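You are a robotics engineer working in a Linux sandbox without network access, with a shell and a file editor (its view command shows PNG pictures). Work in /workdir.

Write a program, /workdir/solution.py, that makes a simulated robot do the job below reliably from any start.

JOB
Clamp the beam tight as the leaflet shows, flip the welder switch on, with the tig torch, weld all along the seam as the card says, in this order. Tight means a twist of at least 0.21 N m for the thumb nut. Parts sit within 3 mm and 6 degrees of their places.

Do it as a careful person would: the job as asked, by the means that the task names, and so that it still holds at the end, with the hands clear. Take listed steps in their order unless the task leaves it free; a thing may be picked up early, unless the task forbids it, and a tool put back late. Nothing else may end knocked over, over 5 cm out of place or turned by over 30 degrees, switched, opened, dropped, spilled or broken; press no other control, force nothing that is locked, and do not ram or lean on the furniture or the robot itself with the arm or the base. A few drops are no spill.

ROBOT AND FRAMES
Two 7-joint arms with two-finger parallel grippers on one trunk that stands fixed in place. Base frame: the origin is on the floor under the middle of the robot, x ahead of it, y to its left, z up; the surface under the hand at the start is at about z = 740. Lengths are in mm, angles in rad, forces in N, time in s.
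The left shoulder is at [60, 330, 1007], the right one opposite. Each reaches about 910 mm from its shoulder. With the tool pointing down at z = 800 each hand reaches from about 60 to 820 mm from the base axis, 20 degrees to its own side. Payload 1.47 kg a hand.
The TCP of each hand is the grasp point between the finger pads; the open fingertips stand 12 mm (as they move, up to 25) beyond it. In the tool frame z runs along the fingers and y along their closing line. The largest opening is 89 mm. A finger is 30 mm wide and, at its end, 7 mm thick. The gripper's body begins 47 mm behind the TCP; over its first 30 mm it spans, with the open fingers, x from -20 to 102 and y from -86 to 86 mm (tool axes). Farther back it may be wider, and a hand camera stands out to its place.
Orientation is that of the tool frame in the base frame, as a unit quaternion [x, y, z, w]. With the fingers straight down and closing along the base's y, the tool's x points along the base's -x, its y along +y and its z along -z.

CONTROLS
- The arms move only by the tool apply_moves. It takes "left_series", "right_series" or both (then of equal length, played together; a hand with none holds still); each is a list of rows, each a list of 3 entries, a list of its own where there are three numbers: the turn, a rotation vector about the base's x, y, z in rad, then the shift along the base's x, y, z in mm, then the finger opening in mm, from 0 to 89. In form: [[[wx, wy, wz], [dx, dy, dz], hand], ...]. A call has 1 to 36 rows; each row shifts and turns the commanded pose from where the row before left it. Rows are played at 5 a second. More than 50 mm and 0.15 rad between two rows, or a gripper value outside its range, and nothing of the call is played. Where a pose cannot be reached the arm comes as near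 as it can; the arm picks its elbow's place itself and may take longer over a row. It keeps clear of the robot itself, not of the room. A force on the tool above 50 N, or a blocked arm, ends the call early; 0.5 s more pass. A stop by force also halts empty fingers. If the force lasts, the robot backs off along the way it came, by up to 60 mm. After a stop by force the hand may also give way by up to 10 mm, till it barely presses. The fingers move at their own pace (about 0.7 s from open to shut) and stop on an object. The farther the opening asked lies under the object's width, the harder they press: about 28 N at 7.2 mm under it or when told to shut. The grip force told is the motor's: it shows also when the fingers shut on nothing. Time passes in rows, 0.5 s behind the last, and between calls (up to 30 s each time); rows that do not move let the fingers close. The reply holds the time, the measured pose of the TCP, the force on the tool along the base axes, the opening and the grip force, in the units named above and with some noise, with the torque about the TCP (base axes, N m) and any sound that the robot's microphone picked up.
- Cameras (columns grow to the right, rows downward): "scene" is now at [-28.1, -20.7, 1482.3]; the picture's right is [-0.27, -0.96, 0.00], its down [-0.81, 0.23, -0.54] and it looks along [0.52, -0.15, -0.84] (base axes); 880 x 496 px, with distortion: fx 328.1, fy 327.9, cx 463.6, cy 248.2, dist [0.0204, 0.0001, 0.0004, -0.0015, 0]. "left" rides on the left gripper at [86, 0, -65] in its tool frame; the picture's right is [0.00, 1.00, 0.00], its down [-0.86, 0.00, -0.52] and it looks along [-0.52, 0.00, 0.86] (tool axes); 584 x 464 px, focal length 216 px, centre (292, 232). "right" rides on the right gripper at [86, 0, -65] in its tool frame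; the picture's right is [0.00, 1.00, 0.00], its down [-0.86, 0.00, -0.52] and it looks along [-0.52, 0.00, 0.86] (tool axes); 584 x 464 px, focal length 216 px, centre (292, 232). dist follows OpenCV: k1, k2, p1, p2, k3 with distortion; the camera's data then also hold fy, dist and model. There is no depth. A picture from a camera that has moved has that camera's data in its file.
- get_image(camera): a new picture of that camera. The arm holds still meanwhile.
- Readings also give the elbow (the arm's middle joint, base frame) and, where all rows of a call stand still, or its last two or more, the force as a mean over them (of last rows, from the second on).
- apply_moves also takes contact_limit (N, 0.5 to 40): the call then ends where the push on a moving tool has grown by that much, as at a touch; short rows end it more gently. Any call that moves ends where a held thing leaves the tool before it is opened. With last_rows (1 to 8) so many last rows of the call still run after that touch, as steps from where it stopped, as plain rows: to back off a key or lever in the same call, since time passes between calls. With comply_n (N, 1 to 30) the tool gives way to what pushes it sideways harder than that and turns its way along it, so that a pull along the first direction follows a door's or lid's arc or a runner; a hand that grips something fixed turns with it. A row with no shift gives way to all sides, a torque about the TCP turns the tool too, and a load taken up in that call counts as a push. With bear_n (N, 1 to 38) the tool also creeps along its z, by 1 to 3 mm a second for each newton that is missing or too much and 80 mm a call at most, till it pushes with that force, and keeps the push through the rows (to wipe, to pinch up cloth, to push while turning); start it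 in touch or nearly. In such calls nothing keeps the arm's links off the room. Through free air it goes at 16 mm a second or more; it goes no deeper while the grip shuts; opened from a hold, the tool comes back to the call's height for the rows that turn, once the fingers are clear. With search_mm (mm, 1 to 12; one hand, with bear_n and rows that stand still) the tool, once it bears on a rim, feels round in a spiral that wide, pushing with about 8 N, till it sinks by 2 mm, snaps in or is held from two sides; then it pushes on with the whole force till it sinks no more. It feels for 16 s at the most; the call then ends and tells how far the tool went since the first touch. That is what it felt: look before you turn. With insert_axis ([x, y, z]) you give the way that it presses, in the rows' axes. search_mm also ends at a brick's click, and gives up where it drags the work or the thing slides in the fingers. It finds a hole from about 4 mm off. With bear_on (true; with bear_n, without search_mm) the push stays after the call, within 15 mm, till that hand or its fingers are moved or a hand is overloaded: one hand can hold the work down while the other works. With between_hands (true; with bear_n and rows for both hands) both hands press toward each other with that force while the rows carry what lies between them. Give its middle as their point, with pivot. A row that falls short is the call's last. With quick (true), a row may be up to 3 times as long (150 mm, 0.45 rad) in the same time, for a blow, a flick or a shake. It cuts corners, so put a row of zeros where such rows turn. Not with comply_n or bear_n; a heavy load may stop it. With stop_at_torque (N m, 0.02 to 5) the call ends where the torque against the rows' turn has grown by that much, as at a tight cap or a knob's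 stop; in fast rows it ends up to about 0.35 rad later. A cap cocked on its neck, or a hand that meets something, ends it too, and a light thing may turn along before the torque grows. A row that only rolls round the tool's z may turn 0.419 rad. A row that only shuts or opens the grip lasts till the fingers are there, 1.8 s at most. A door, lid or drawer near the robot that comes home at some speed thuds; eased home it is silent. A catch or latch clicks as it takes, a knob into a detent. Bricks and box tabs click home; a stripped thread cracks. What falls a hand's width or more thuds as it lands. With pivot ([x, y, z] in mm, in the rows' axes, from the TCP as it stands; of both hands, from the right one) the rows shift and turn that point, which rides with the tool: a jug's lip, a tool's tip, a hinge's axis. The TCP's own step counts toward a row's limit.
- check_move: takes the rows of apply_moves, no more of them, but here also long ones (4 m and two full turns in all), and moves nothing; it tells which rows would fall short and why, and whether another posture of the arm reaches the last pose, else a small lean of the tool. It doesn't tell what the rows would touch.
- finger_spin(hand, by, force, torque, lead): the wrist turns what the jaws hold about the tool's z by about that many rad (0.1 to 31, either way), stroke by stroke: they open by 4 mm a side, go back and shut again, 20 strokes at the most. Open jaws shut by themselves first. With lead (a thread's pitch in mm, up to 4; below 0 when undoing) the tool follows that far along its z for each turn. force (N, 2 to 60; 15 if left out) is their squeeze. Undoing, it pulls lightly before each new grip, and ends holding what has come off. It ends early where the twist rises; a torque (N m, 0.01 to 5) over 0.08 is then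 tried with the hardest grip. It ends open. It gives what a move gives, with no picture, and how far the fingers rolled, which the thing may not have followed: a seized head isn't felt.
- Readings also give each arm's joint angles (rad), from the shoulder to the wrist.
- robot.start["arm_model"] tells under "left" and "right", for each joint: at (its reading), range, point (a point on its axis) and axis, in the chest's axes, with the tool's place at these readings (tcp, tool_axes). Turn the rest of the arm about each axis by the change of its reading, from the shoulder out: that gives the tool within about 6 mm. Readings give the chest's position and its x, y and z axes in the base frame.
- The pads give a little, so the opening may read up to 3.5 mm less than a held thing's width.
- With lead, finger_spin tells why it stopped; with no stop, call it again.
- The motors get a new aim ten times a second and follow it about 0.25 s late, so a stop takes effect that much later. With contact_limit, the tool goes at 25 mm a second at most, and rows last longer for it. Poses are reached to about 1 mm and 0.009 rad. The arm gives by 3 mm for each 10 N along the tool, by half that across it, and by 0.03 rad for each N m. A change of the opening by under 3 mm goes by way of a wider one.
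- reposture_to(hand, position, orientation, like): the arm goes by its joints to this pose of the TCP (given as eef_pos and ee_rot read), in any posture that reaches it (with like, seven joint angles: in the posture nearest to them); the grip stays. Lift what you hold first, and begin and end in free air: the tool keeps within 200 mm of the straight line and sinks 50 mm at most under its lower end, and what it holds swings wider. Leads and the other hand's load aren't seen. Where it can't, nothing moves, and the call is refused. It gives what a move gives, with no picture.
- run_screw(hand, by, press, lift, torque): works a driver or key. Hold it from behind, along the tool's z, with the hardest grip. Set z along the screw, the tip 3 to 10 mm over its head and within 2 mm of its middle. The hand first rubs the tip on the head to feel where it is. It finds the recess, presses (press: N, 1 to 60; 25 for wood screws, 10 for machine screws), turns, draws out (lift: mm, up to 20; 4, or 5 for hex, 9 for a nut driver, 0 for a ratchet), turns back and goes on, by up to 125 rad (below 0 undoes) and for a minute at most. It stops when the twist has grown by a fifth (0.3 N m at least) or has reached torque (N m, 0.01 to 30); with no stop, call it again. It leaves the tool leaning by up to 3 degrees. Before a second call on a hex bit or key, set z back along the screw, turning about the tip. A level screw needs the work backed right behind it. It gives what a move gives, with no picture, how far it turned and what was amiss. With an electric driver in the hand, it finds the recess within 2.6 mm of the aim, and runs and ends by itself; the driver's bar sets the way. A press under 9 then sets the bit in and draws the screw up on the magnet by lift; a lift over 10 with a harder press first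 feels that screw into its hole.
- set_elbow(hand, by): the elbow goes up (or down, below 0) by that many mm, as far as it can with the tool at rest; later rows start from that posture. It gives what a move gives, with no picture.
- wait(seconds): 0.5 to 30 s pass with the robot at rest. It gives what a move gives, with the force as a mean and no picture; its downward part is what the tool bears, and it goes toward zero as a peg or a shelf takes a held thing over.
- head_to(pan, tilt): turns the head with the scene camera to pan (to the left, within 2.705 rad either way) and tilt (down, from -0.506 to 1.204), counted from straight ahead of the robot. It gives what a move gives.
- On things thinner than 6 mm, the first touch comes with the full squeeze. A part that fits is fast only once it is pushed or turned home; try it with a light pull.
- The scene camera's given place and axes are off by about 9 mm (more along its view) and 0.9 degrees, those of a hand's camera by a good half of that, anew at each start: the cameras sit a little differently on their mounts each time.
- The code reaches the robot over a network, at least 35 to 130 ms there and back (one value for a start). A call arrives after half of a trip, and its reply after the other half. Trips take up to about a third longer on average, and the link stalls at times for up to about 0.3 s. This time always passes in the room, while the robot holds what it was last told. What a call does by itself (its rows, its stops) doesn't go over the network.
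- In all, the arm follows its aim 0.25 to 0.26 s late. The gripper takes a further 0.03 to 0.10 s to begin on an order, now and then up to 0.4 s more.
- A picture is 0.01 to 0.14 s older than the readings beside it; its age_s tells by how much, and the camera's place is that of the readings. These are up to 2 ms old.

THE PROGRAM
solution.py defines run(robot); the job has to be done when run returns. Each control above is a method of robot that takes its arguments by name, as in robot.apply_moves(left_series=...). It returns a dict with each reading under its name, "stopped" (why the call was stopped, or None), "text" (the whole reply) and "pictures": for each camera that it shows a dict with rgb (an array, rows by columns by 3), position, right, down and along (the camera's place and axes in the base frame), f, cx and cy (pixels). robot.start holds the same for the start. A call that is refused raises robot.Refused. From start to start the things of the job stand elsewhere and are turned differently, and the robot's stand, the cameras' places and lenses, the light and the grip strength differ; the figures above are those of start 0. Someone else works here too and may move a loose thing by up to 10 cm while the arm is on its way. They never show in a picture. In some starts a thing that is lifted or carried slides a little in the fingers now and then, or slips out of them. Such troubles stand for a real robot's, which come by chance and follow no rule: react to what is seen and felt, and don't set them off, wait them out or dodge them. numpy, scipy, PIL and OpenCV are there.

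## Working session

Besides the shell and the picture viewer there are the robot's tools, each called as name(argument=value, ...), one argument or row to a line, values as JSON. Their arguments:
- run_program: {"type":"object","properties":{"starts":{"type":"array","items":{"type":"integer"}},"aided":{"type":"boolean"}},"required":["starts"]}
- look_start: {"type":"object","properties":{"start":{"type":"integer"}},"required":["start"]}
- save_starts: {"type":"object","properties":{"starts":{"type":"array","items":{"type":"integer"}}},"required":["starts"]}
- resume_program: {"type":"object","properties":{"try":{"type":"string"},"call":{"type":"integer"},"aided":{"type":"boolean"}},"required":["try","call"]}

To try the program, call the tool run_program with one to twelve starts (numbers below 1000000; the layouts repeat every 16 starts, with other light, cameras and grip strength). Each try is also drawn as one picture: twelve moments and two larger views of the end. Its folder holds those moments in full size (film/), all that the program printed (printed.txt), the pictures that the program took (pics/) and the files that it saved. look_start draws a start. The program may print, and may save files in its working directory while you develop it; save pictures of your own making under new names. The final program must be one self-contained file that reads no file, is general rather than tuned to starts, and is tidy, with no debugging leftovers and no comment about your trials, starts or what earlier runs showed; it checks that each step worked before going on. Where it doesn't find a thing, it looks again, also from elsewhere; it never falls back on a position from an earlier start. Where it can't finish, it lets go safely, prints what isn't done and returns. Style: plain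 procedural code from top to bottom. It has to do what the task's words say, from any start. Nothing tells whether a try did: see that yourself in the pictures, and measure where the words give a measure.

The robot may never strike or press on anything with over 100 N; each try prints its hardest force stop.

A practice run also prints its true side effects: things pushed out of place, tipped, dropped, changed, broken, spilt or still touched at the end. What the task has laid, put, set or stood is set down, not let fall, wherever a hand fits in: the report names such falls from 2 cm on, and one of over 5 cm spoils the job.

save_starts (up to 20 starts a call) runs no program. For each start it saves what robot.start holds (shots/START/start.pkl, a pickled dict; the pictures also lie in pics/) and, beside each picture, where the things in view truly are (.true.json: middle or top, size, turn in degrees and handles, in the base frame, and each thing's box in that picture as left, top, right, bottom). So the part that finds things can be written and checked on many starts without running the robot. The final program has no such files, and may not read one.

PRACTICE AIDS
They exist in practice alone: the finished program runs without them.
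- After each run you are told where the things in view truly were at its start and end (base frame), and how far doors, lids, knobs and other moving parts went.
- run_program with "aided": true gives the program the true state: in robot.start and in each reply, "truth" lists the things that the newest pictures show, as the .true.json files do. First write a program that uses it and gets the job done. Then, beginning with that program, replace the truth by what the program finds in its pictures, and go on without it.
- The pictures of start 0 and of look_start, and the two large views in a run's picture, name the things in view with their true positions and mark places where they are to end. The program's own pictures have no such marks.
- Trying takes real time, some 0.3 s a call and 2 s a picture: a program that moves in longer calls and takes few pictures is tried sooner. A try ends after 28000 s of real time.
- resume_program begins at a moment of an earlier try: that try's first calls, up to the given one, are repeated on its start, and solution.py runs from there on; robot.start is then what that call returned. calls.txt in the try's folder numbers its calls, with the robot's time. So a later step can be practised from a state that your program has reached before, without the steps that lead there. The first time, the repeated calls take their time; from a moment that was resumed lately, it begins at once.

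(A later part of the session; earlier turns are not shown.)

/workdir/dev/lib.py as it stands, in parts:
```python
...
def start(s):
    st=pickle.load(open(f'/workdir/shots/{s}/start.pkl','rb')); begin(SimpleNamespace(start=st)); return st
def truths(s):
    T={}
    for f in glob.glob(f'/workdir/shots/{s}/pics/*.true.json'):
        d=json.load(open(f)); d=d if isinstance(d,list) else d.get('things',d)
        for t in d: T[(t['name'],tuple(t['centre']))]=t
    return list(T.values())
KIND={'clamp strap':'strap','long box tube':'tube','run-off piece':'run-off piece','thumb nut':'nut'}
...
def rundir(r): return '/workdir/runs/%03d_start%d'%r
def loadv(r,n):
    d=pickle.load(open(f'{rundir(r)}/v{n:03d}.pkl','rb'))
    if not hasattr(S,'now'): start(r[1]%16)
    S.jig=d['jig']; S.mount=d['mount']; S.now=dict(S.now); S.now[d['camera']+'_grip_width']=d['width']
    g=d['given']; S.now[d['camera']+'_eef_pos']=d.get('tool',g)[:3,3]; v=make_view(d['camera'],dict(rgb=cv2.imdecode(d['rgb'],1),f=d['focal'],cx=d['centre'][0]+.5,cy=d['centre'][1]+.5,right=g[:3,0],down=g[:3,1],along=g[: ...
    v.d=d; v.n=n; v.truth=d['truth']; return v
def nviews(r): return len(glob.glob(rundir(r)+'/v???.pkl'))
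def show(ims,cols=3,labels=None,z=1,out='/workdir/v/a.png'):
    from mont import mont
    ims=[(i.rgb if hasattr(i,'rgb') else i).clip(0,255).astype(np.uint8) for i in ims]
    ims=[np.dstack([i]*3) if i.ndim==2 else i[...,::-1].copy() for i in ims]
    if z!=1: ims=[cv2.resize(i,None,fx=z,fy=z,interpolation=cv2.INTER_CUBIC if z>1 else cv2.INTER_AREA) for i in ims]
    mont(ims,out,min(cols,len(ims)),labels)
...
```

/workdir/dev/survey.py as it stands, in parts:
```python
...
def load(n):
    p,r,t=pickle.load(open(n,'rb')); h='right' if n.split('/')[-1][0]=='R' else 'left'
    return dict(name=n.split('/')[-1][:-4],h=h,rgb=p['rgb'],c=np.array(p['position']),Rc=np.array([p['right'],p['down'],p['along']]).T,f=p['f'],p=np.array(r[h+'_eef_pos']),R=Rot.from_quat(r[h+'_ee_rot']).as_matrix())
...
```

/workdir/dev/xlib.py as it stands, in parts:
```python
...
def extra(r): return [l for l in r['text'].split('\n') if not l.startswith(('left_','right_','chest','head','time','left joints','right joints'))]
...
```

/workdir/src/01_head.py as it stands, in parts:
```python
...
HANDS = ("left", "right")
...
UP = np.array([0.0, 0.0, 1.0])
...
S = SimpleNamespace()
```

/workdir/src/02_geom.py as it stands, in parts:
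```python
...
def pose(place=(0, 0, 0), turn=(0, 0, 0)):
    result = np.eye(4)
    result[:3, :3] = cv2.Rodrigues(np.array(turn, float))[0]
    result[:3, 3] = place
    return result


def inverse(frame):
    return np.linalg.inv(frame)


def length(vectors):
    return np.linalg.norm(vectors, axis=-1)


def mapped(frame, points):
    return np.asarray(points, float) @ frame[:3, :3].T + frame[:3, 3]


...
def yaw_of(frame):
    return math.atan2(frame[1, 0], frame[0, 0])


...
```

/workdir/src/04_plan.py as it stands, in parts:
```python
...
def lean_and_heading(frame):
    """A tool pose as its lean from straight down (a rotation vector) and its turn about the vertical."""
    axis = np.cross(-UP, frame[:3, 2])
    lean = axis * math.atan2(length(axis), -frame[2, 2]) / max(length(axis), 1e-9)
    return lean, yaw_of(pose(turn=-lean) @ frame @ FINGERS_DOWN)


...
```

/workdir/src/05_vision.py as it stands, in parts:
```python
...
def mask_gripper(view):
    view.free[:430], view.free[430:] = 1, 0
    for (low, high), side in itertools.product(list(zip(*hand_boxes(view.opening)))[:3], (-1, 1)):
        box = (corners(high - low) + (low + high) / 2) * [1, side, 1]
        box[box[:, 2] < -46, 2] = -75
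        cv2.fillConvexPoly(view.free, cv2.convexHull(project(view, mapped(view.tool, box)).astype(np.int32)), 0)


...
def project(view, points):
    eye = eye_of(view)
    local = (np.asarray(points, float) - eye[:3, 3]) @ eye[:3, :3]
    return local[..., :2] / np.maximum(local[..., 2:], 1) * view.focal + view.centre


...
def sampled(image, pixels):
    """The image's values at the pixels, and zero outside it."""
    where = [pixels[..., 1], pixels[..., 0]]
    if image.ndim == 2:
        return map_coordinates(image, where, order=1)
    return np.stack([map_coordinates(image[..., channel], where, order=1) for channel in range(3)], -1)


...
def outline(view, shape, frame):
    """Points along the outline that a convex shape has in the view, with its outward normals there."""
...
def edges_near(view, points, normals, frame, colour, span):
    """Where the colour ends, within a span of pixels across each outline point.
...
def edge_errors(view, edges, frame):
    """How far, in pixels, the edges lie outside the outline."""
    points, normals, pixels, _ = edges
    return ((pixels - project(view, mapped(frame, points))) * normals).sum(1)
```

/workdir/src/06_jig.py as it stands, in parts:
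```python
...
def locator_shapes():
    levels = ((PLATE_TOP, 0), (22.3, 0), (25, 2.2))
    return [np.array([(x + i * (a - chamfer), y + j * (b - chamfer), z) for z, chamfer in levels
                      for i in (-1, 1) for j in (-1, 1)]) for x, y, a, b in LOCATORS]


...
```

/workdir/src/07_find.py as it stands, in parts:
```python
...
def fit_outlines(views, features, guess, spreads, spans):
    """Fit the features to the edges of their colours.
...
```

```bash
cd /workdir/runs; cat 012_start0/log.txt | sed -E "s/\{(left|right) [0-9.]+\}//; s/\['stopped in row ([0-9]+) \((left|right) hand\): /r\1 /; s/'\]//" | cut -c1-150 | head -150
```

```text
  24.8  fit_mount_and_jig right [V3 V4 V5 V6] -> 0.22 
  30.1  find_switch [V3 V4 V5 V6 V7] -> <-65.0 -440.0 48.0|0.0 0.0 0.0> 
  30.1  find_torch [V3 V4 V5 V6 V7] -> <-76.4 -324.8 76.0|179.9 0.0 0.0> 
  63.6  fit_mount_and_jig left [V8 V9 V10 V11] -> 0.21 
  68.1  find_pair [V3 V4 V5 V6 V7 V8 V9 V10 V11 ..] nut -> [<-19.0 338.5 8.5|0.0 0.0 0.0> <-169.1 341.0 8.5|0.0 0.0 0.0>] 
  68.1  find_pair [V3 V4 V5 V6 V7 V8 V9 V10 V11 ..] strap -> [<-160.9 492.2 7.0|-19.1 0.0 0.0> <68.8 322.3 7.0|102.3 0.0 0.0>] 
  68.1  find_pair [V3 V4 V5 V6 V7 V8 V9 V10 V11 ..] run-off piece -> [<-206.6 271.1 12.5|144.4 0.0 0.0> <100.6 504.7 12.5|56.9 0.0 0.0>] (cpu 1.6)
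  68.1  find_pair [V3 V4 V5 V6 V7 V8 V9 V10 V11 ..] tube -> [<-98.8 -74.7 12.5|88.6 0.0 0.0> <-171.5 -26.8 12.5|-88.6 0.0 0.0>] 
  68.1  plan_next_move {run-off piece <-206.6 271.1 12.5|144.4 0.0 0.0>} <0.0 -213.4 24.5|-0.1 0.0 0.0> ->  
  90.1   close_on  -> False 
  90.1  take  -> False 
  97.3  find_again {run-off piece <-135.8 216.0 12.5|144.3 0.0 0.0>} -> None 
  97.3  plan_next_move {run-off piece <-135.8 216.0 12.5|144.3 0.0 0.0>} <0.0 -213.4 24.5|-0.1 0.0 0.0> ->  
 106.9   close_on  -> True 
 108.0   fit_in_hand  V17 -> [<-0.9 0.1 27.6|-0.1 0.0 2.4> 0.98] 
 108.0  take  -> True 
 113.6  carry  <0.0 -213.4 24.5|179.9 0.0 0.0> -> True 
 114.7   fit_in_hand  V18 -> [<-1.8 0.2 28.0|-0.1 0.0 1.2> 0.80] 
 114.7  check_hold  -> True 
 120.7   lower  17 2.50 -> True 
 123.6   #81 r6 CONTACT F [-1.3, 1.5, 1.8] T [0.0, -0.01, 0.0] w 24.5 at [  -0.12 -212.93   50.7 ]
 124.7   #82 r2 CONTACT F [0.7, 0.5, 0.1] T [-0.03, -0.02, -0.03] w 24.5 at [  -0.22 -212.93   50.8 ]
 124.7  seat  -> True 
 128.5  lies_home  <0.0 -213.4 24.5|-0.1 0.0 0.0> -> True 
 128.5  plan_next_move {run-off piece <100.6 504.7 12.5|56.9 0.0 0.0>} <0.0 213.4 24.5|-0.1 0.0 0.0> ->  
 144.8   close_on  -> True 
 145.9   fit_in_hand  V21 -> [<-0.8 -0.1 29.0|-0.1 0.0 2.5> 0.90] 
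 145.9  take  -> True 
 150.4  carry  <0.0 213.4 24.5|179.9 0.0 0.0> -> True 
 151.5   fit_in_hand  V22 -> [<-2.4 -0.2 27.8|-0.1 -0.0 -1.0> 0.97] 
 151.5  check_hold  -> True 
 157.5    #105 r12 CONTACT F [0.9, -0.6, 0.6] T [0.04, -0.06, 0.06] w 25.1 at [  2.38 211.57  52.5 ]
 157.5   lower  17 2.50 -> True 
 160.4   #107 r5 CONTACT F [1.2, -0.8, -0.4] T [-0.01, 0.0, 0.02] w 25.1 at [  2.18 213.17  54.1 ]
 161.8  seat  -> True 
 165.6  lies_home  <0.0 213.4 24.5|-0.1 0.0 0.0> -> True 
 165.6  plan_next_move {tube <-171.5 -26.8 12.5|-88.6 0.0 0.0>} <13.0 0.0 24.5|89.9 0.0 0.0> ->  
 179.9   close_on  -> True 
 181.1   fit_in_hand  V25 -> [<24.5 -0.3 27.9|-0.7 0.1 8.7> 0.54] 
 181.1  take  -> True 
 184.9  carry  <13.0 0.0 24.5|89.9 0.0 0.0> -> True 
 186.0   fit_in_hand  V26 -> [<25.1 -0.7 26.1|-0.9 0.1 9.0> 0.52] 
 186.0  check_hold  -> True 
 191.7   #128 r13 CONTACT F [0.6, -0.8, -3.4] T [0.13, 0.01, -0.03] w 24.8 at [ 9.78 31.37 78.1 ]
 198.1   #131 r6 CONTACT F [-0.1, -0.7, -3.8] T [-0.33, -0.02, -0.14] w 24.8 at [13.68 27.77 52.7 ]
 198.1  seat  -> True 
 206.5   #136 r14 CONTACT F [0.3, 0.1, 0.9] T [-0.05, -0.02, -0.03] w 1.2 at [12.58 25.27 64.6 ]
 207.9  lies_home  <13.0 0.0 24.5|89.9 0.0 0.0> -> True 
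 207.9  plan_next_move {tube <-98.8 -74.7 12.5|88.6 0.0 0.0>} <-12.4 0.0 36.5|89.9 0.0 0.0> ->  
 219.4   close_on  -> True 
 220.6   fit_in_hand  V28 -> [<14.0 -0.3 30.5|-0.5 0.2 17.0> 0.56] 
 220.6  take  -> True 
 224.0  carry  <-12.4 0.0 36.5|89.9 0.0 0.0> -> True 
 225.2   fit_in_hand  V29 -> [<17.1 -0.7 35.5|-0.1 0.1 22.4> 0.85] 
 225.2  check_hold  -> True 
 231.6   #153 r10 CONTACT F [-0.4, -1.2, -4.3] T [0.07, 0.02, -0.06] w 24.8 at [-14.62  21.97  85.1 ]
 236.1   #155 r8 CONTACT F [-0.3, -0.8, -3.9] T [0.08, 0.07, 0.02] w 24.8 at [-11.52  17.27  75.4 ]
 239.0  seat  -> True 
 247.3   #162 r14 CONTACT F [-0.4, 0.7, 1.4] T [0.04, 0.0, -0.02] w 1.3 at [-11.52  18.07  66.2 ]
 248.7  lies_home  <-12.4 0.0 24.5|89.9 0.0 0.0> -> True 
 248.7  plan_next_move {strap <68.8 322.3 7.0|102.3 0.0 0.0>} <42.0 0.0 44.0|-0.1 0.0 0.0> ->  
 269.4   close_on  -> True 
 270.5   fit_in_hand  V31 -> [<3.9 0.2 22.0|0.0 0.0 -0.2> 0.98] 
 270.5  take  -> True 
 275.4  carry  <42.0 0.0 44.0|179.9 0.0 0.0> -> True 
 276.6   fit_in_hand  V32 -> [<4.5 0.2 21.1|-0.0 -0.0 -0.5> 0.99] 
 276.6  check_hold  -> True 
 282.6    #182 r14 CONTACT F [0.2, -0.7, 0.3] T [-0.01, 0.0, 0.0] w 23.7 at [36.78 -0.03 78.9 ]
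 285.1     fit_in_hand  V33 -> [<4.6 0.2 21.1|0.0 0.0 -0.4> 0.99] 
 285.1    check_hold  -> True 
 289.3    #188 r5 CONTACT F [-0.2, -0.6, -0.8] T [0.0, 0.02, 0.0] w 23.7 at [39.78  0.37 92.8 ]
 291.2     fit_in_hand  V34 -> [<4.5 0.2 21.2|0.0 0.0 -0.3> 0.99] 
 291.2    check_hold  -> True 
 295.4    #194 r6 CONTACT F [-0.1, -0.4, 0.2] T [0.01, 0.01, 0.04] w 23.7 at [38.28  1.77 92.6 ]
 297.4     fit_in_hand  V35 -> [<4.6 0.2 21.1|0.0 0.0 -0.4> 0.99] 
 297.4    check_hold  -> True 
 301.6    #200 r6 CONTACT F [-0.2, -0.9, -0.1] T [-0.01, 0.02, -0.04] w 23.7 at [36.48  1.37 92.7 ]
 303.6     fit_in_hand  V36 -> [<4.6 0.2 21.1|0.0 0.0 -0.4> 0.99] 
 303.6    check_hold  -> True 
 311.1    #206 r22 CONTACT F [0.5, -0.1, 0.8] T [0.0, 0.03, -0.01] w 23.7 at [35.78 -0.23 64.7 ]
 311.1   lower  31.00 2.50 -> True 
 311.1  seat  -> True 
 314.8  lies_home  <42.0 0.0 44.0|-0.1 0.0 0.0> -> True 
 314.8  plan_next_move {strap <-160.9 492.2 7.0|-19.1 0.0 0.0>} <-42.0 0.0 44.0|-0.1 0.0 0.0> ->  
 326.5   close_on  -> True 
 327.7   fit_in_hand  V39 -> [<-5.4 0.2 21.4|-0.0 -0.0 -0.1> 0.96] 
 327.7  take  -> True 
 333.1  carry  <-42.0 0.0 44.0|179.9 0.0 0.0> -> True 
 334.3   fit_in_hand  V40 -> [<-4.9 0.1 20.8|0.2 0.0 -0.6> 0.92] 
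 334.3  check_hold  -> True 
 340.2    #227 r14 CONTACT F [-1.5, -0.4, 0.2] T [-0.01, 0.02, 0.0] w 23.9 at [-37.22  -0.13  78.8 ]
 342.8     fit_in_hand  V41 -> [<-5.2 0.1 21.1|0.1 0.0 -0.6> 0.92] 
 342.8    check_hold  -> True 
 347.0    #233 r6 CONTACT F [-0.7, -0.4, 0.2] T [-0.02, 0.04, -0.02] w 23.9 at [-35.72  -0.63  92.8 ]
 349.0     fit_in_hand  V42 -> [<-5.3 0.2 21.2|-0.0 -0.0 -0.3> 0.98] 
 349.0    check_hold  -> True 
 352.9    #239 r5 CONTACT F [-0.2, 0.9, -0.4] T [-0.02, 0.06, 0.02] w 23.9 at [-35.52   1.27  92.7 ]
 355.0     fit_in_hand  V43 -> [<-5.2 0.2 21.1|0.1 0.0 -0.5> 0.92] 
 355.0    check_hold  -> True 
 359.0    #245 r5 CONTACT F [-0.5, 0.1, -0.6] T [0.02, -0.02, 0.0] w 23.9 at [-37.82   0.57  92.3 ]
 361.0     fit_in_hand  V44 -> [<-5.2 0.1 21.1|0.1 0.0 -0.5> 0.94] 
 361.0    check_hold  -> True 
 367.0    #251 r15 CONTACT F [0.0, -0.5, 0.3] T [-0.03, -0.03, 0.02] w 23.9 at [-38.62   0.47  78.7 ]
 369.6     fit_in_hand  V45 -> [<-5.1 0.1 21.0|0.2 0.0 -0.6> 0.96] 
 369.6    check_hold  -> True 
 377.1    #257 r22 CONTACT F [0.2, -1.0, 0.5] T [0.04, 0.05, -0.03] w 23.9 at [-37.52  -1.13  64.8 ]
 377.1   lower  31.00 2.50 -> True 
 377.1  seat  -> True 
 380.7  lies_home  <-42.0 0.0 44.0|-0.1 0.0 0.0> -> True 
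 380.7  plan_next_move {nut <-19.0 338.5 8.5|0.0 0.0 0.0>} <42.0 0.0 66.5|-0.1 0.0 0.0> ->  
 390.7   close_on  -> True 
 391.9   fit_in_hand  V48 -> [<-0.8 0.2 19.9|-0.0 0.0 0.3> 0.67] 
 391.9  take  -> True 
 396.6  carry  <42.0 0.0 66.5|-150.1 0.0 0.0> -> True 
 397.7   fit_in_hand  V49 -> [<-1.3 0.2 20.3|-0.0 0.0 0.5> 0.60] 
 397.7  check_hold  -> True 
 402.1    #276 r6 CONTACT F [-0.7, 0.9, 0.3] T [0.01, 0.02, 0.01] w 27.9 at [41.48  0.17 92.  ]
 404.1     fit_in_hand  V50 -> [<-1.2 0.2 20.3|0.0 -0.0 0.1> 0.69] 
 404.1    check_hold  -> True 
 408.2    #282 r5 CONTACT F [0.1, -0.3, 0.6] T [-0.02, 0.01, 0.01] w 27.9 at [43.68  0.77 92.6 ]
 410.2     fit_in_hand  V51 -> [<-1.1 0.2 20.0|0.0 0.0 -0.3> 0.67] 
 410.2    check_hold  -> True 
 414.4    #288 r6 CONTACT F [-0.9, 0.2, -0.6] T [0.02, -0.01, 0.01] w 27.9 at [42.68  1.87 92.4 ]
 416.4     fit_in_hand  V52 -> [<-1.1 0.2 20.1|-0.0 -0.0 -0.1> 0.65] 
 416.4    check_hold  -> True 
 420.3    #294 r4 CONTACT F [-0.1, 0.4, 0.8] T [0.0, 0.02, 0.01] w 27.9 at [41.38  1.77 92.5 ]
 422.4     fit_in_hand  V53 -> [<-0.8 0.2 19.9|-0.0 0.0 0.4> 0.56] 
 422.4    check_hold  -> True 
 427.0    #300 r8 CONTACT F [1.4, -1.6, 0.3] T [-0.03, 0.03, -0.01] w 27.9 at [41.38 -1.23 86.1 ]
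 427.0   lower  10.00 2.50 -> True 
 427.0  seat  -> True 
 430.6  lies_home  <42.0 0.0 66.5|-0.1 0.0 0.0> -> True 
 430.6  plan_next_move {nut <-169.1 341.0 8.5|0.0 0.0 0.0>} <-42.0 0.0 66.5|-0.1 0.0 0.0> ->  
 441.3   close_on  -> True 
 442.4   fit_in_hand  V56 -> [<-0.9 0.2 20.3|-0.0 0.0 0.5> 0.69] 
 442.4  take  -> True 
 447.3  carry  <-42.0 0.0 66.5|-150.1 0.0 0.0> -> True 
 448.5   fit_in_hand  V57 -> [<-1.2 0.2 20.5|-0.0 0.0 0.5> 0.84] 
 448.5  check_hold  -> True 
 452.9    #321 r6 CONTACT F [-0.2, 0.3, -0.2] T [-0.02, 0.04, 0.0] w 27.9 at [-41.82  -0.03  92.1 ]
 454.9     fit_in_hand  V58 -> [<-1.2 0.2 20.4|0.0 -0.0 0.2> 0.86] 
 454.9    check_hold  -> True 
 458.7    #327 r4 CONTACT F [0.1, -0.6, 0.3] T [-0.02, -0.01, 0.04] w 27.9 at [-39.72  -0.23  92.9 ]
 460.7     fit_in_hand  V59 -> [<-1.2 0.2 20.6|0.0 -0.0 0.8> 0.76] 
 460.7    check_hold  -> True 
 464.8    #333 r5 CONTACT F [0.2, -0.6, -0.6] T [0.02, 0.04, 0.01] w 27.9 at [-40.72   1.77  92.6 ]
 466.8     fit_in_hand  V60 -> [<-1.0 0.2 20.5|0.0 -0.0 1.0> 0.69] 
 466.8    check_hold  -> True 
 470.9    #339 r5 CONTACT F [-0.3, -0.4, 1.1] T [0.0, 0.01, -0.02] w 27.9 at [-42.42   1.67  92.8 ]
 472.9     fit_in_hand  V61 -> [<-0.2 0.2 19.5|0.0 -0.0 0.3> 0.69] 
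```

```bash
cd /workdir/dev; cat >> lib.py <<'E'
def recs(r):
    f=open(rundir(r)+'/rec.pkl','rb'); R=[]
    while True:
        try: R.append(pickle.load(f))
        except EOFError: return R
def rtool(r,h): return pose(r[h+'_eef_pos'],Rotation.from_quat(r[h+'_ee_rot']).as_rotvec())
E
cat > lg <<'E'
#!/bin/bash
# lg run start : shortened log
cat /workdir/runs/$(printf %03d $1)_start$2/log.txt | sed -E "s/\{(left|right) [0-9.]+\}//; s/\['stopped in row ([0-9]+) \((left|right) hand\): /r\1 /; s/'\]//; s/ 0\.0 0\.0>/>/g; s/the torque grew by the amount asked/TORQUE/" | cut -c1-${3:-150}
E
chmod +x lg; ./lg 12 0 | sed -n '151,185p'; cat > t.py <<'E'
from lib import *
for s in (0,1,6,12):
    start(s); J=[t for t in truths(s) if t['name']=='beam jig'][0]['centre']
    for n in range(nviews((12,s))):
        d=pickle.load(open(f'{rundir((12,s))}/v{n:03d}.pkl','rb'))
        if n and not np.allclose(d['jig'],last): print(s,n,d['camera'],d['jig'][:3,3]-[*J[:2],740],'%.1f mrad'%(yaw_of(d['jig'])*1e3), [np.r_[m[:3,3],Rotation.from_matrix(m[:3,:3]).as_rotvec()*1e3].round(1) for k,m in d['mount'].items() if k==d['camera']])
        last=d['jig']
E
python3 t.py
```

```text
 472.9    check_hold  -> True 
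 477.5    #345 r8 CONTACT F [1.9, -1.0, 0.3] T [-0.04, -0.06, 0.0] w 27.9 at [-43.22  -1.23  86.3 ]
 477.5   lower  10.00 2.50 -> True 
 477.5  seat  -> True 
 481.1  lies_home  <-42.0 0.0 66.5|-0.1> -> True 
 481.1   plan_strokes {nut <42.0 0.0 66.5|-0.1>} ->  
 491.8   close_on  -> True 
 495.2   turn_clockwise right [ 556.82 -219.31  805.9 ] 5.50 0.40 0.16 1.25 -> 5.50 
 499.7   turn_clockwise right [ 556.82 -219.31  805.9 ] -5.50 0.40 1.00 -> -5.50 
 505.3   turn_clockwise right [ 556.82 -219.31  805.9 ] 5.50 0.40 0.16 1.25 -> 5.50 
 509.8   turn_clockwise right [ 556.82 -219.31  805.9 ] -5.50 0.40 1.00 -> -5.50 
 515.1   turn_clockwise right [ 556.82 -219.31  805.9 ] 5.50 0.40 0.16 1.25 -> 5.50 
 520.1   turn_clockwise right [ 556.82 -219.31  805.9 ] -5.50 0.40 1.00 -> -5.50 
 525.4   turn_clockwise right [ 556.82 -219.31  805.9 ] 5.50 0.40 0.16 1.25 -> 5.50 
 530.4   turn_clockwise right [ 556.82 -219.31  805.9 ] -5.50 0.40 1.00 -> -5.50 
 535.8   turn_clockwise right [ 556.82 -219.31  805.9 ] 5.50 0.40 0.16 1.25 -> 5.50 
 540.7   turn_clockwise right [ 556.82 -219.31  805.9 ] -5.50 0.40 1.00 -> -5.50 
 546.3   turn_clockwise right [ 556.82 -219.31  805.9 ] 5.50 0.40 0.16 1.25 -> 5.50 
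 550.8   turn_clockwise right [ 556.82 -219.31  805.9 ] -5.50 0.40 1.00 -> -5.50 
 556.2    #386 r14 TORQUE F [3.3, 3.2, 0.6] T [-0.04, 0.14, 0.0] w 27.7 at [42.98  1.37 77.6 ] q [ 0.9   0.44 -0.72  2.06  0.41  0.78  1.87]
 556.2   turn_clockwise right [ 556.82 -219.31  805.9 ] 5.50 0.40 0.16 1.25 -> 4.89 
 560.5   turn_clockwise right [ 556.82 -219.31  805.9 ] -4.89 0.40 1.00 -> -4.89 
 571.1    #391 r21 TORQUE F [1.2, 1.8, 0.3] T [0.02, 0.15, -0.09] w 27.5 at [41.38  0.17 78.4 ] q [ 0.25  0.33 -0.04  2.08  0.02  0.73 -1.97]
 571.1   turn_clockwise right [ 556.82 -219.31  805.9 ] 1.40 0.04 0.42 -> 0.78 
 573.4   twist right -> -0.02 
 575.5   turn_clockwise right [ 556.82 -219.31  805.9 ] -0.78 0.40 1.00 -> -0.78 
 580.2    #398 r7 TORQUE F [0.3, -0.1, 0.0] T [-0.18, 0.17, -0.1] w 27.7 at [42.28 -0.73 78.4 ] q [ 0.16  0.34  0.06  2.07 -0.03  0.74 -2.45]
 580.2   turn_clockwise right [ 556.82 -219.31  805.9 ] 1.40 0.04 0.42 -> 0.26 
 582.5   twist right -> -0.01 
 584.4   turn_clockwise right [ 556.82 -219.31  805.9 ] -0.26 0.40 1.00 -> -0.26 
 589.5    #405 r8 TORQUE F [1.5, -0.9, 0.0] T [-0.15, 0.17, -0.01] w 27.6 at [42.08 -0.63 78.2 ] q [ 0.15  0.34  0.07  2.07 -0.04  0.74 -2.43]
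 589.5   turn_clockwise right [ 556.82 -219.31  805.9 ] 1.40 0.04 0.42 -> 0.27 
 591.8   twist right -> -0.09 
 593.7   turn_clockwise right [ 556.82 -219.31  805.9 ] -0.27 0.40 1.00 -> -0.27 
 599.6    #412 r11 TORQUE F [-2.3, -2.0, 1.1] T [0.09, -0.13, -0.16] w 28.1 at [42.28 -0.63 78.3 ] q [ 0.16  0.34  0.06  2.07 -0.03  0.74 -2.32]
0 3 right [-1.04 -5.08  0.  ] 0.0 mrad [array([0., 0., 0., 0., 0., 0.])]
0 7 right [-0.15  0.29 -0.01] -0.1 mrad [array([ 1.9,  2.2, -4.1,  2.8,  2. ,  5.2])]
0 12 left [-0.18  0.73 -0.6 ] -0.9 mrad [array([ 3.2, -3.8,  5.9, -5.8,  3.9,  0.1])]
1 3 right [ 3.91 -4.88  0.  ] 0.0 mrad [array([0., 0., 0., 0., 0., 0.])]
1 7 right [-0.33  0.06  0.  ] 0.8 mrad [array([ 2.2, -1.7, -1. ,  6.3,  4.4, -0.5])]
1 12 left [-0.49  0.06 -0.01] -1.9 mrad [array([ 1.8,  3.9, -0.9, -4.7,  0.2,  1.6])]
6 3 right [1.77 0.71 0.  ] 0.0 mrad [array([0., 0., 0., 0., 0., 0.])]
6 7 right [0.19 0.29 0.01] 1.2 mrad [array([ 1. , -1.7,  2. , -0.5,  1.3, -2.8])]
6 12 left [-0.01  0.64 -0.01] -2.1 mrad [array([  1.5,  -5.7,  -3.6, -10.2,  -2.8,  -1.1])]
12 3 right [-1.65 -0.25  0.  ] 26.2 mrad [array([0., 0., 0., 0., 0., 0.])]
12 7 right [-0.1  -0.23  0.03] 0.0 mrad [array([-1.8, -2.8, -1.5,  2.5,  4. ,  7.9])]
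12 12 left [-0.52 -0.01 -0.34] -2.4 mrad [array([-5. ,  5.4, -2.4,  3.6, -0.7, -1.1])]
```

```bash
cd /workdir/dev; cat >> lib.py <<'E'
def tjig(s): return pose([*[t for t in truths(s%16) if t['name']=='beam jig'][0]['centre'][:2],740])
def tnear(truth,kind,p):
    T=[t for t in truth or [] if KIND.get(t['name'],'torch' if t['name']=='tig torch' else '')==kind]
    return min(T,key=lambda t:length(np.array(t['centre'])-p)) if T else None
E
cat > t.py <<'E'
from lib import *
r=(12,0); start(0); J=tjig(0)
for n in list(range(3,12))+[18,19,22,26,29,32,33,34,37,40,41,46,49,50,54,57,58,62]:
    v=loadv(r,n); F=[(s,'blue') for s in locator_shapes() if sampled(v.free,project(v,mapped(J,s))).all()]
    if not F: continue
    f,sc=fit_outlines([v],F,J,(5,5,0,0,0,0),(4,2))
    print(n,v.camera[0],len(F),(f-J)[:2,3],'tool',(v.tool-J)[:3,3].round(),'%.0f'%np.degrees(lean_and_heading(v.tool)[1]),(lean_and_heading(v.tool)[0][:2]*1e3).round())
R=recs(r); acc={}
for q in R:
    if q['held'] and ('lower' in q['stack']):
        kind,h,g=q['held']; T=rtool(q['r'],h); t=tnear(q['r'].get('truth'),kind,T[:3,3])
        if t: acc.setdefault((kind,h,np.sign(T[0,3]-J[0,3]) if kind[0]!='r' else 0),[]).append(np.r_[np.array(t['centre'])-(T@inverse(g))[:3,3],lean_and_heading(T)[0][:2]*1e3])
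for k,a in acc.items(): print(k,len(a),np.mean(a,0),np.std(a,0))
for q in R:
    if 380<q['n']<440 and q['name']=='apply_moves' and 'stop_at_torque' in q['k'] and q['k']['stop_at_torque']<1: t=tnear(q['r']['truth'],'nut',J[:3,3]+[42,0,60]); print(q['n'],t['yaw'],t['centre'],end='; ')
E
python3 t.py
```

```text
3 r 7 [ 2.03 -1.43] tool [  15. -179.  186.] 46 [ 3. -0.]
4 r 10 [ 1.04 -0.73] tool [ -71. -285.  235.] 90 [1. 0.]
5 r 5 [-2.48  2.49] tool [ -1. -90. 187.] -90 [ 0. -5.]
6 r 5 [-1.82  1.95] tool [-137.  -65.  254.] -180 [5. 3.]
7 r 3 [-0.2  -0.14] tool [-143. -399.  227.] -180 [5. 4.]
8 l 6 [ 0.16 -2.81] tool [ 22. 190. 186.] -0 [1. 2.]
9 l 10 [-3.66 -1.23] tool [-70. 280. 235.] -90 [0. 0.]
10 l 5 [4.19 3.29] tool [ -0.  85. 187.] 90 [3. 2.]
11 l 9 [-1.96  3.76] tool [ 72. 104. 242.] -180 [-192. -236.]
18 r 4 [-0.22 -0.09] tool [   1. -211.   74.] 180 [ 1. -3.]
19 r 5 [-0.21 -0.07] tool [   0. -214.  106.] 180 [ 1. -3.]
22 l 4 [0.69 0.56] tool [  0. 214.  77.] 180 [1. 3.]
26 l 2 [-0.58 -0.62] tool [13. 28. 95.] 90 [-179.    1.]
29 l 2 [-0.73  0.24] tool [-13.  16. 114.] 90 [-349.   -2.]
32 r 10 [-0.13  0.42] tool [ 37.   1. 101.] 180 [9. 2.]
33 r 8 [-0.01  0.27] tool [37.  1. 95.] 180 [9. 2.]
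34 r 8 [0.15 0.44] tool [39.  1. 95.] 180 [-2. -4.]
37 r 10 [0.05 0.31] tool [ 35.   0. 119.] 180 [2. 2.]
40 r 6 [-0.53  0.24] tool [-37.   2. 104.] 180 [-5.  4.]
41 r 4 [-0.77  0.05] tool [-37.   0.  95.] 180 [4. 2.]
46 r 6 [-0.39  0.33] tool [-38.  -0. 120.] 180 [-3. -1.]
49 r 5 [-0.09  0.45] tool [ 41.   0. 104.] -150 [2. 0.]
50 r 5 [-0.24  0.26] tool [41.  1. 94.] -150 [2. 1.]
54 r 7 [-0.1   0.35] tool [ 40.   1. 139.] -150 [ 2. -2.]
57 r 6 [-0.49  0.29] tool [-42.   1. 103.] -150 [-2.  0.]
58 r 6 [-0.54  0.23] tool [-42.   1.  95.] -150 [-2.  0.]
62 r 8 [-0.25  0.05] tool [-44.   0. 141.] -150 [ 3. -4.]
('run-off piece', 'right', 0) 3 [ 0.09 -0.13  0.99 -1.34 -4.  ] [0.08 0.3  0.31 0.94 0.  ]
('run-off piece', 'left', 0) 3 [-0.88  0.32 -0.28  0.04 63.36] [0.12 0.36 0.17 0.03 2.52]
('strap', 'right', np.float64(1.0)) 23 [ 0.95 -0.1   0.92 -0.61  0.61] [0.34 0.25 0.27 4.66 4.31]
('strap', 'right', np.float64(-1.0)) 28 [ 1.3  -0.14  0.74 -1.72 -0.64] [0.39 0.31 0.24 3.99 3.02]
('nut', 'right', np.float64(1.0)) 23 [ 0.83  0.65  0.6  -2.39  0.53] [0.3  0.23 0.34 2.19 1.01]
('nut', 'right', np.float64(-1.0)) 23 [ 1.05  0.64  0.46 -3.22 -1.4 ] [0.33 0.19 0.34 1.66 1.11]
381 -71.0 [557.0, -220.0, 800.0]; 386 23.0 [557.0, -220.0, 799.0]; 391 -9.0 [557.0, -220.0, 799.0]; 398 -10.0 [557.0, -220.0, 799.0]; 405 -10.0 [557.0, -220.0, 799.0]; 412 -14.0 [557.0, -220.0, 799.0]; 419 -15.0 [557.0, -220.0, 799.0]; 426 -15.0 [557.0, -220.0, 799.0]; 433 -16.0 [557.0, -220.0, 799.0]; 
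```

```bash
cd /workdir/dev; cat > tcal.py <<'E'
from lib import *
def collect(v,J):
    shapes=[s for s in locator_shapes()]
    P,N=(np.concatenate(p) for p in zip(*(outline(v,s,J) for s in shapes)))
    return edges_near(v,P,N,J,'blue',2)
def fit(V,J,hand,extra):
    E=[collect(v,J) for v in V]; m0=S.mount[hand].copy(); f0=V[0].focal; c0=V[0].centre.copy()
    sp=np.array([8,8,8,.02,.02,.02,1]+[extra.get(k,1e-6) for k in ('x','y','z','yaw','f','cx','cy','grow')])
    def res(u):
        x=u*sp; S.mount[hand]=pose(x[:3],x[3:6]); T=J@pose(x[7:10],x[10]*UP); out=[]
        for v,e in zip(V,E):
            v.focal=f0+x[11]; v.centre=c0+x[12:14]
            d=((mapped(T,e[0])-v.given[:3,3])@v.given[:3,2]).clip(30)
            out.append(edge_errors(v,e,T)-x[6]-x[14]*216/d)
        return np.concatenate(out+[u])
    r=least_squares(res,np.r_[m0[:3,3],Rotation.from_matrix(m0[:3,:3]).as_rotvec(),np.zeros(9)]/sp,loss='soft_l1',f_scale=.3); x=r.x*sp
    for v in V: v.focal=f0; v.centre=c0
    S.mount[hand]=m0
    print('  ',len(V),x[:3],(x[3:6]*1e3).round(1),'w%.2f'%x[6],{k:round(float(x[7+i]*(1e3 if k=='yaw' else 1)),2) for i,k in enumerate(('x','y','z','yaw','f','cx','cy','grow')) if k in extra},'%.3f'%np.median(np.abs(r.fun)))
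for s in (0,6,12):
    r=(12,s); start(s); J=tjig(s); A=[loadv(r,n) for n in range(3,nviews(r))]
    for hand in HANDS:
        V=[v for v in A if v.camera==hand and 'lower' not in v.d['stack']]; [mask_gripper(v) for v in V]
        print(s,hand,V[0].focal,V[0].centre)
        fit(V[:4],J,hand,dict(x=9,y=9,z=.5,yaw=.1)); fit(V[:4],J,hand,dict(x=9,y=9,yaw=.1)); fit(V[:4],J,hand,{})
        if len(V)>7: fit(V,J,hand,{}); fit(V,J,hand,dict(x=9,y=9,z=9,yaw=.1)); fit(V,J,hand,dict(f=5,cx=5,cy=5,grow=1))
E
python3 tcal.py
```

```text
0 left 215.9 [291.5 231.5]
   4 [ 3.3  -3.83  5.98] [-5.8  3.7  0.1] w-0.39 {'x': -0.22, 'y': 0.74, 'z': -0.68, 'yaw': -1.1} 0.240
   4 [ 3.31 -3.41  5.39] [-5.5  3.8  0.5] w-0.39 {'x': -0.32, 'y': 0.79, 'yaw': -1.58} 0.241
   4 [ 1.75 -3.81  5.84] [-6.4  8.4 -0.8] w-0.41 {} 0.281
   15 [ 2.76 -2.81  4.94] [-3.2  6.1 -0.1] w-0.36 {} 0.262
   15 [ 2.57 -2.53  4.99] [-3.1  6.  -0.9] w-0.39 {'x': 0.08, 'y': 0.52, 'z': 0.24, 'yaw': 0.52} 0.205
   15 [ 2.89 -2.89  5.12] [-2.4  6.7 -0.2] w-0.36 {'f': -0.29, 'cx': 0.32, 'cy': -0.31, 'grow': -0.01} 0.254
0 right 215.9 [291.5 231.5]
   4 [ 1.94  2.21 -4.06] [2.9 2.1 4.9] w-0.44 {'x': -0.19, 'y': 0.32, 'z': -0.01, 'yaw': 0.16} 0.235
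   4 [ 1.94  2.22 -4.06] [2.9 2.1 4.9] w-0.44 {'x': -0.19, 'y': 0.32, 'yaw': 0.16} 0.235
   4 [ 1.46  2.26 -4.26] [3.1 3.4 6.2] w-0.43 {} 0.242
   28 [ 2.34  1.76 -4.56] [1.3 1.3 5. ] w-0.41 {} 0.303
   28 [  2.19   7.02 -13.11] [1.4 1.1 4.9] w-0.42 {'x': -0.08, 'y': 0.24, 'z': 10.05, 'yaw': -0.23} 0.287
   28 [ 2.44  1.71 -4.45] [1.5 1.9 5.1] w-0.26 {'f': -0.16, 'cx': 0.34, 'cy': -0.08, 'grow': -0.12} 0.290
6 left 215.9 [291.5 231.5]
   4 [ 1.61 -5.61 -3.6 ] [-10.1  -3.2  -1. ] w-0.35 {'x': -0.05, 'y': 0.67, 'z': -0.01, 'yaw': -2.11} 0.178
   4 [ 1.61 -5.61 -3.61] [-10.1  -3.2  -1. ] w-0.35 {'x': -0.05, 'y': 0.67, 'yaw': -2.11} 0.178
   4 [ 0.68 -6.63 -3.66] [-12.5  -0.3  -1.9] w-0.37 {} 0.272
   37 [ 1.38 -6.25 -3.83] [-12.4  -1.7  -2.3] w-0.32 {} 0.252
   37 [ 1.21 -6.29 -3.05] [-11.   -1.8  -3.1] w-0.36 {'x': 0.14, 'y': 0.51, 'z': -0.51, 'yaw': 0.38} 0.218
   37 [ 1.8  -5.94 -4.67] [-12.4  -2.   -2.5] w-0.26 {'f': 0.97, 'cx': 0.22, 'cy': 0.38, 'grow': -0.05} 0.233
6 right 215.9 [291.5 231.5]
   4 [ 0.98 -1.69  1.97] [-0.4  1.4 -2.6] w-0.44 {'x': 0.19, 'y': 0.28, 'z': 0.01, 'yaw': 1.16} 0.203
   4 [ 0.98 -1.69  1.98] [-0.4  1.4 -2.6] w-0.44 {'x': 0.19, 'y': 0.28, 'yaw': 1.16} 0.203
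   4 [ 0.62 -1.65  2.06] [-0.6  2.  -1.2] w-0.48 {} 0.293
12 left 215.9 [291.5 231.5]
   4 [-4.92  5.12 -2.2 ] [ 3.2 -0.8 -1.6] w-0.37 {'x': -0.42, 'y': -0.04, 'z': -0.47, 'yaw': -2.1} 0.217
   4 [-5.01  5.43 -2.6 ] [ 3.4 -0.6 -1.1] w-0.37 {'x': -0.6, 'y': -0.0, 'yaw': -2.62} 0.210
   4 [-5.05  5.19 -2.43] [ 2.9 -0.4 -3.6] w-0.37 {} 0.247
   20 [-5.24  5.3  -2.51] [ 3.6  0.2 -3.7] w-0.40 {} 0.261
   20 [-5.07  5.18 -2.51] [ 3.1 -0.3 -2.6] w-0.39 {'x': -0.27, 'y': 0.01, 'z': -0.17, 'yaw': -0.82} 0.234
   20 [-5.24  5.36 -2.12] [ 2.9 -0.6 -3.7] w-0.23 {'f': -0.56, 'cx': -0.18, 'cy': 0.23, 'grow': -0.15} 0.250
12 right 215.9 [291.5 231.5]
   4 [-1.82 -2.8  -1.47] [2.4 3.9 7.9] w-0.43 {'x': -0.11, 'y': -0.21, 'z': 0.04, 'yaw': -0.02} 0.221
   4 [-1.83 -2.82 -1.44] [2.4 3.9 7.9] w-0.43 {'x': -0.1, 'y': -0.21, 'yaw': -0.03} 0.221
   4 [-1.39 -2.98 -1.45] [2.2 2.8 7.1] w-0.42 {} 0.221
   9 [-1.23 -3.25 -1.41] [1.5 2.1 6.2] w-0.39 {} 0.237
   9 [-1.25 -3.11 -1.47] [1.5 2.3 6.1] w-0.39 {'x': -0.15, 'y': -0.07, 'z': 0.09, 'yaw': 0.17} 0.227
   9 [-1.15 -3.5  -1.93] [3.1 2.2 6.3] w-0.35 {'f': 0.68, 'cx': 0.11, 'cy': -0.66, 'grow': -0.03} 0.236
```

```bash
cd /workdir/dev; ./lg 12 6 | sed -n '4,50p' | cut -c1-130; echo; ./lg 12 12 | tail -42 | cut -c1-130; ./lg 12 1 | sed -n '5,8p'
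```

```text
  63.9  fit_mount_and_jig left [V8 V9 V10 V11] -> 0.19 
  68.5  find_pair [V3 V4 V5 V6 V7 V8 V9 V10 V11 ..] nut -> [<-22.1 397.0 8.5|0.0> <-121.1 384.5 8.5|0.0>] 
  68.5  find_pair [V3 V4 V5 V6 V7 V8 V9 V10 V11 ..] strap -> [<73.1 313.5 7.0|51.4> <-96.9 321.0 7.0|46.5>] 
  68.5  find_pair [V3 V4 V5 V6 V7 V8 V9 V10 V11 ..] run-off piece -> [<-119.7 461.8 12.5|108.5> <76.0 388.7 12.5|96.9>] (cpu 1.7)
  68.5  find_pair [V3 V4 V5 V6 V7 V8 V9 V10 V11 ..] tube -> [<-120.4 17.2 12.5|87.5> <-192.7 -25.2 12.5|84.2>] 
  68.5  plan_next_move {run-off piece <76.0 388.7 12.5|96.9>} <-0.0 -213.4 24.5|-0.1> ->  
  82.7   close_on  -> True 
  83.8   fit_in_hand  V14 -> [<1.8 0.0 30.7|-0.2 0.0 12.0> 0.98] 
  83.8  take  -> True 
  90.7  carry  <-0.0 -213.4 24.5|179.9> -> True 
  91.8   fit_in_hand  V15 -> [<1.4 0.1 30.7|-0.1 0.0 11.5> 0.88] 
  91.8  check_hold  -> True 
  98.0    #63 r14 CONTACT F [-0.7, -0.7, 0.1] T [-0.03, 0.04, 0.01] w 24.8 at [  -1.29 -211.94   53.81]
  98.0   lower  17 2.50 -> True 
 101.5   #66 r3 CONTACT F [-0.9, 3.1, -1.8] T [0.08, 0.01, -0.04] w 24.8 at [  -1.09 -214.54   54.31]
 101.5  seat  -> True 
 105.2  lies_home  <-0.0 -213.4 24.5|-0.1> -> True 
 105.2  plan_next_move {run-off piece <-119.7 461.8 12.5|108.5>} <0.0 213.4 24.5|-0.1> ->  
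 117.5   close_on  -> True 
 118.6   fit_in_hand  V18 -> [<-0.4 0.2 28.2|-0.0 0.0 2.2> 0.97] 
 118.6  take  -> True 
 122.8  carry  <0.0 213.4 24.5|179.9> -> True 
 123.9   fit_in_hand  V19 -> [<-1.5 0.1 28.1|-0.3 0.0 0.4> 0.94] 
 123.9  check_hold  -> True 
 129.8    #87 r14 CONTACT F [-0.8, -0.1, 0.6] T [-0.01, -0.01, 0.0] w 25.0 at [  0.21 211.96  51.11]
 129.8   lower  17 2.50 -> True 
 132.3   #89 r5 CONTACT F [0.2, -1.5, -0.8] T [-0.02, 0.03, -0.01] w 25.0 at [  0.01 213.36  53.01]
 133.8   #90 r4 CONTACT F [-0.2, 0.3, 0.2] T [0.0, 0.02, -0.01] w 25.0 at [  0.21 213.26  51.01]
 133.8  seat  -> True 
 137.3  lies_home  <0.0 213.4 24.5|-0.1> -> True 
 137.3  plan_next_move {tube <-120.4 17.2 12.5|87.5>} <13.0 0.0 24.5|89.9> ->  
 145.4  take  -> False 
 156.1  find_again {tube <-121.2 17.9 12.5|87.4>} -> None 
 156.1  plan_next_move {tube <-121.2 17.9 12.5|87.4>} <13.0 0.0 24.5|89.9> ->  
 160.0  take  -> False 
 170.8  find_again {tube <-121.3 17.4 12.5|87.4>} -> None 
 170.8  plan_next_move {tube <-121.3 17.4 12.5|87.4>} <13.0 0.0 24.5|89.9> ->  
 174.6  take  -> False 
 185.4  find_again {tube <-121.1 17.4 12.5|87.4>} -> None 
 185.4  plan_next_move {tube <-121.1 17.4 12.5|87.4>} <13.0 0.0 24.5|89.9> ->  
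 189.2  take  -> False 
 199.4  find_again {tube <-121.2 17.3 12.5|87.4>} -> None 
 199.4  plan_next_move {tube <-121.2 17.3 12.5|87.4>} <13.0 0.0 24.5|89.9> ->  
 203.2  take  -> False 
 214.0  find_again {tube <-121.1 17.1 12.5|87.4>} -> None 
 214.0  plan_next_move {tube <-121.1 17.1 12.5|87.4>} <13.0 0.0 24.5|89.9> ->  
 217.8  take  -> False 

 117.7   fit_in_hand  V17 -> [<2.5 0.4 30.7|-0.4 0.1 21.8> 0.97] 
 117.7  take  -> True 
 120.6  carry  <0.0 -213.4 24.5|179.9> -> True 
 121.6   fit_in_hand  V18 -> [<1.7 0.6 31.1|-0.2 0.1 20.9> 0.95] 
 121.6  check_hold  -> True 
 127.6    #86 r14 CONTACT F [0.8, -0.6, 1.1] T [-0.03, -0.02, 0.0] w 25.3 at [  -2.18 -211.19   55.44]
 127.6   lower  17 2.50 -> True 
 131.2  seat  -> True 
 134.8  lies_home  <0.0 -213.4 24.5|-0.1> -> True 
 134.8  plan_next_move {run-off piece <112.4 167.1 12.5|129.0>} <0.0 213.4 24.5|-0.1> ->  
 151.8   close_on  -> True 
 152.9   fit_in_hand  V21 -> [<9.8 0.0 28.5|0.2 -0.1 50.5> 0.94] 
 152.9  take  -> True 
 157.0  carry  <0.0 168.0 24.5|89.9> -> True 
 158.1   fit_in_hand  V22 -> [<9.5 -0.1 28.5|0.0 -0.0 50.1> 0.94] 
 158.1  check_hold  -> True 
 162.7   lower  5 4 -> True 
 162.7  seat  -> True 
 165.4  plan_next_move {run-off piece <0.0 168.0 24.5|89.9>} <0.0 213.4 24.5|-0.1> ->  
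 173.8   close_on  -> True 
 175.0   fit_in_hand  V24 -> [<2.4 -0.1 30.2|0.2 -0.1 20.6> 0.91] 
 175.0  take  -> True 
 180.1  carry  <0.0 213.4 24.5|179.9> -> True 
 181.2   fit_in_hand  V25 -> [<1.9 -0.1 31.0|0.0 -0.0 20.4> 0.89] 
 181.2  check_hold  -> True 
 186.8   lower  17 2.50 -> True 
 190.5   #132 r4 CONTACT F [0.3, -1.8, 1.9] T [-0.05, 0.0, 0.01] w 24.6 at [ -1.98 213.91  54.84]
 190.5  seat  -> True 
 193.9  lies_home  <0.0 213.4 24.5|-0.1> -> True 
 193.9  plan_next_move {tube <-117.2 -3.6 12.5|-88.9>} <13.0 -0.0 24.5|89.9> ->  
 205.6   close_on  -> True 
 206.6   fit_in_hand  V28 -> [<22.9 0.1 29.6|-0.5 0.1 6.1> 0.53] 
 206.6  take  -> True 
 209.8  carry  <13.0 -0.0 24.5|89.9 0.0 -14.9> -> True 
 210.8   fit_in_hand  V29 -> [<22.7 0.3 30.6|-0.5 0.1 6.4> 0.60] 
 210.8  check_hold  -> True 
 216.1   #152 r12 CONTACT F [0.5, -0.2, -4.5] T [0.11, 0.06, -0.03] w 24.8 at [ 2.92 30.61 77.54]
 220.2   #154 r7 CONTACT F [-0.3, -0.3, -3.3] T [0.15, 0.01, 0.06] w 24.8 at [ 4.52 26.31 56.44]
 222.2   #156 r3 CONTACT F [-0.5, 0.2, -2.9] T [0.14, 0.03, 0.07] w 24.8 at [ 4.32 27.11 54.94]
 222.2  seat  -> True 
 231.8  lies_home  <13.0 -0.0 24.5|89.9> -> False 
 241.9  find_again {tube <14.9 6.9 12.5|-90.3>} -> None 
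  63.3  find_pair [V3 V4 V5 V6 V7 V8 V9 V10 V11 ..] nut -> [<152.4 238.5 8.5|0.0> <-8.3 310.0 8.5|0.0>] 
  63.3  find_pair [V3 V4 V5 V6 V7 V8 V9 V10 V11 ..] strap -> [<-121.5 345.5 7.0|148.2> <116.0 487.3 7.0|150.9>] 
  63.3  find_pair [V3 V4 V5 V6 V7 V8 V9 V10 V11 ..] run-off piece -> None (cpu 1.7)
  67.4  find_pair [V3 V4 V5 V6 V7 V8 V9 V10 V11 ..] run-off piece -> None (cpu 1.9)
```

```bash
cd /workdir/dev; cat > t.py <<'E'
from lib import *
L=[(0,28),(0,29),(0,32),(6,21),(6,24),(6,22),(1,12),(1,9),(12,31)]
show([loadv((12,s),n) for s,n in L],3,[str(x) for x in L])
E
python3 t.py
```

```text
(no output)
```

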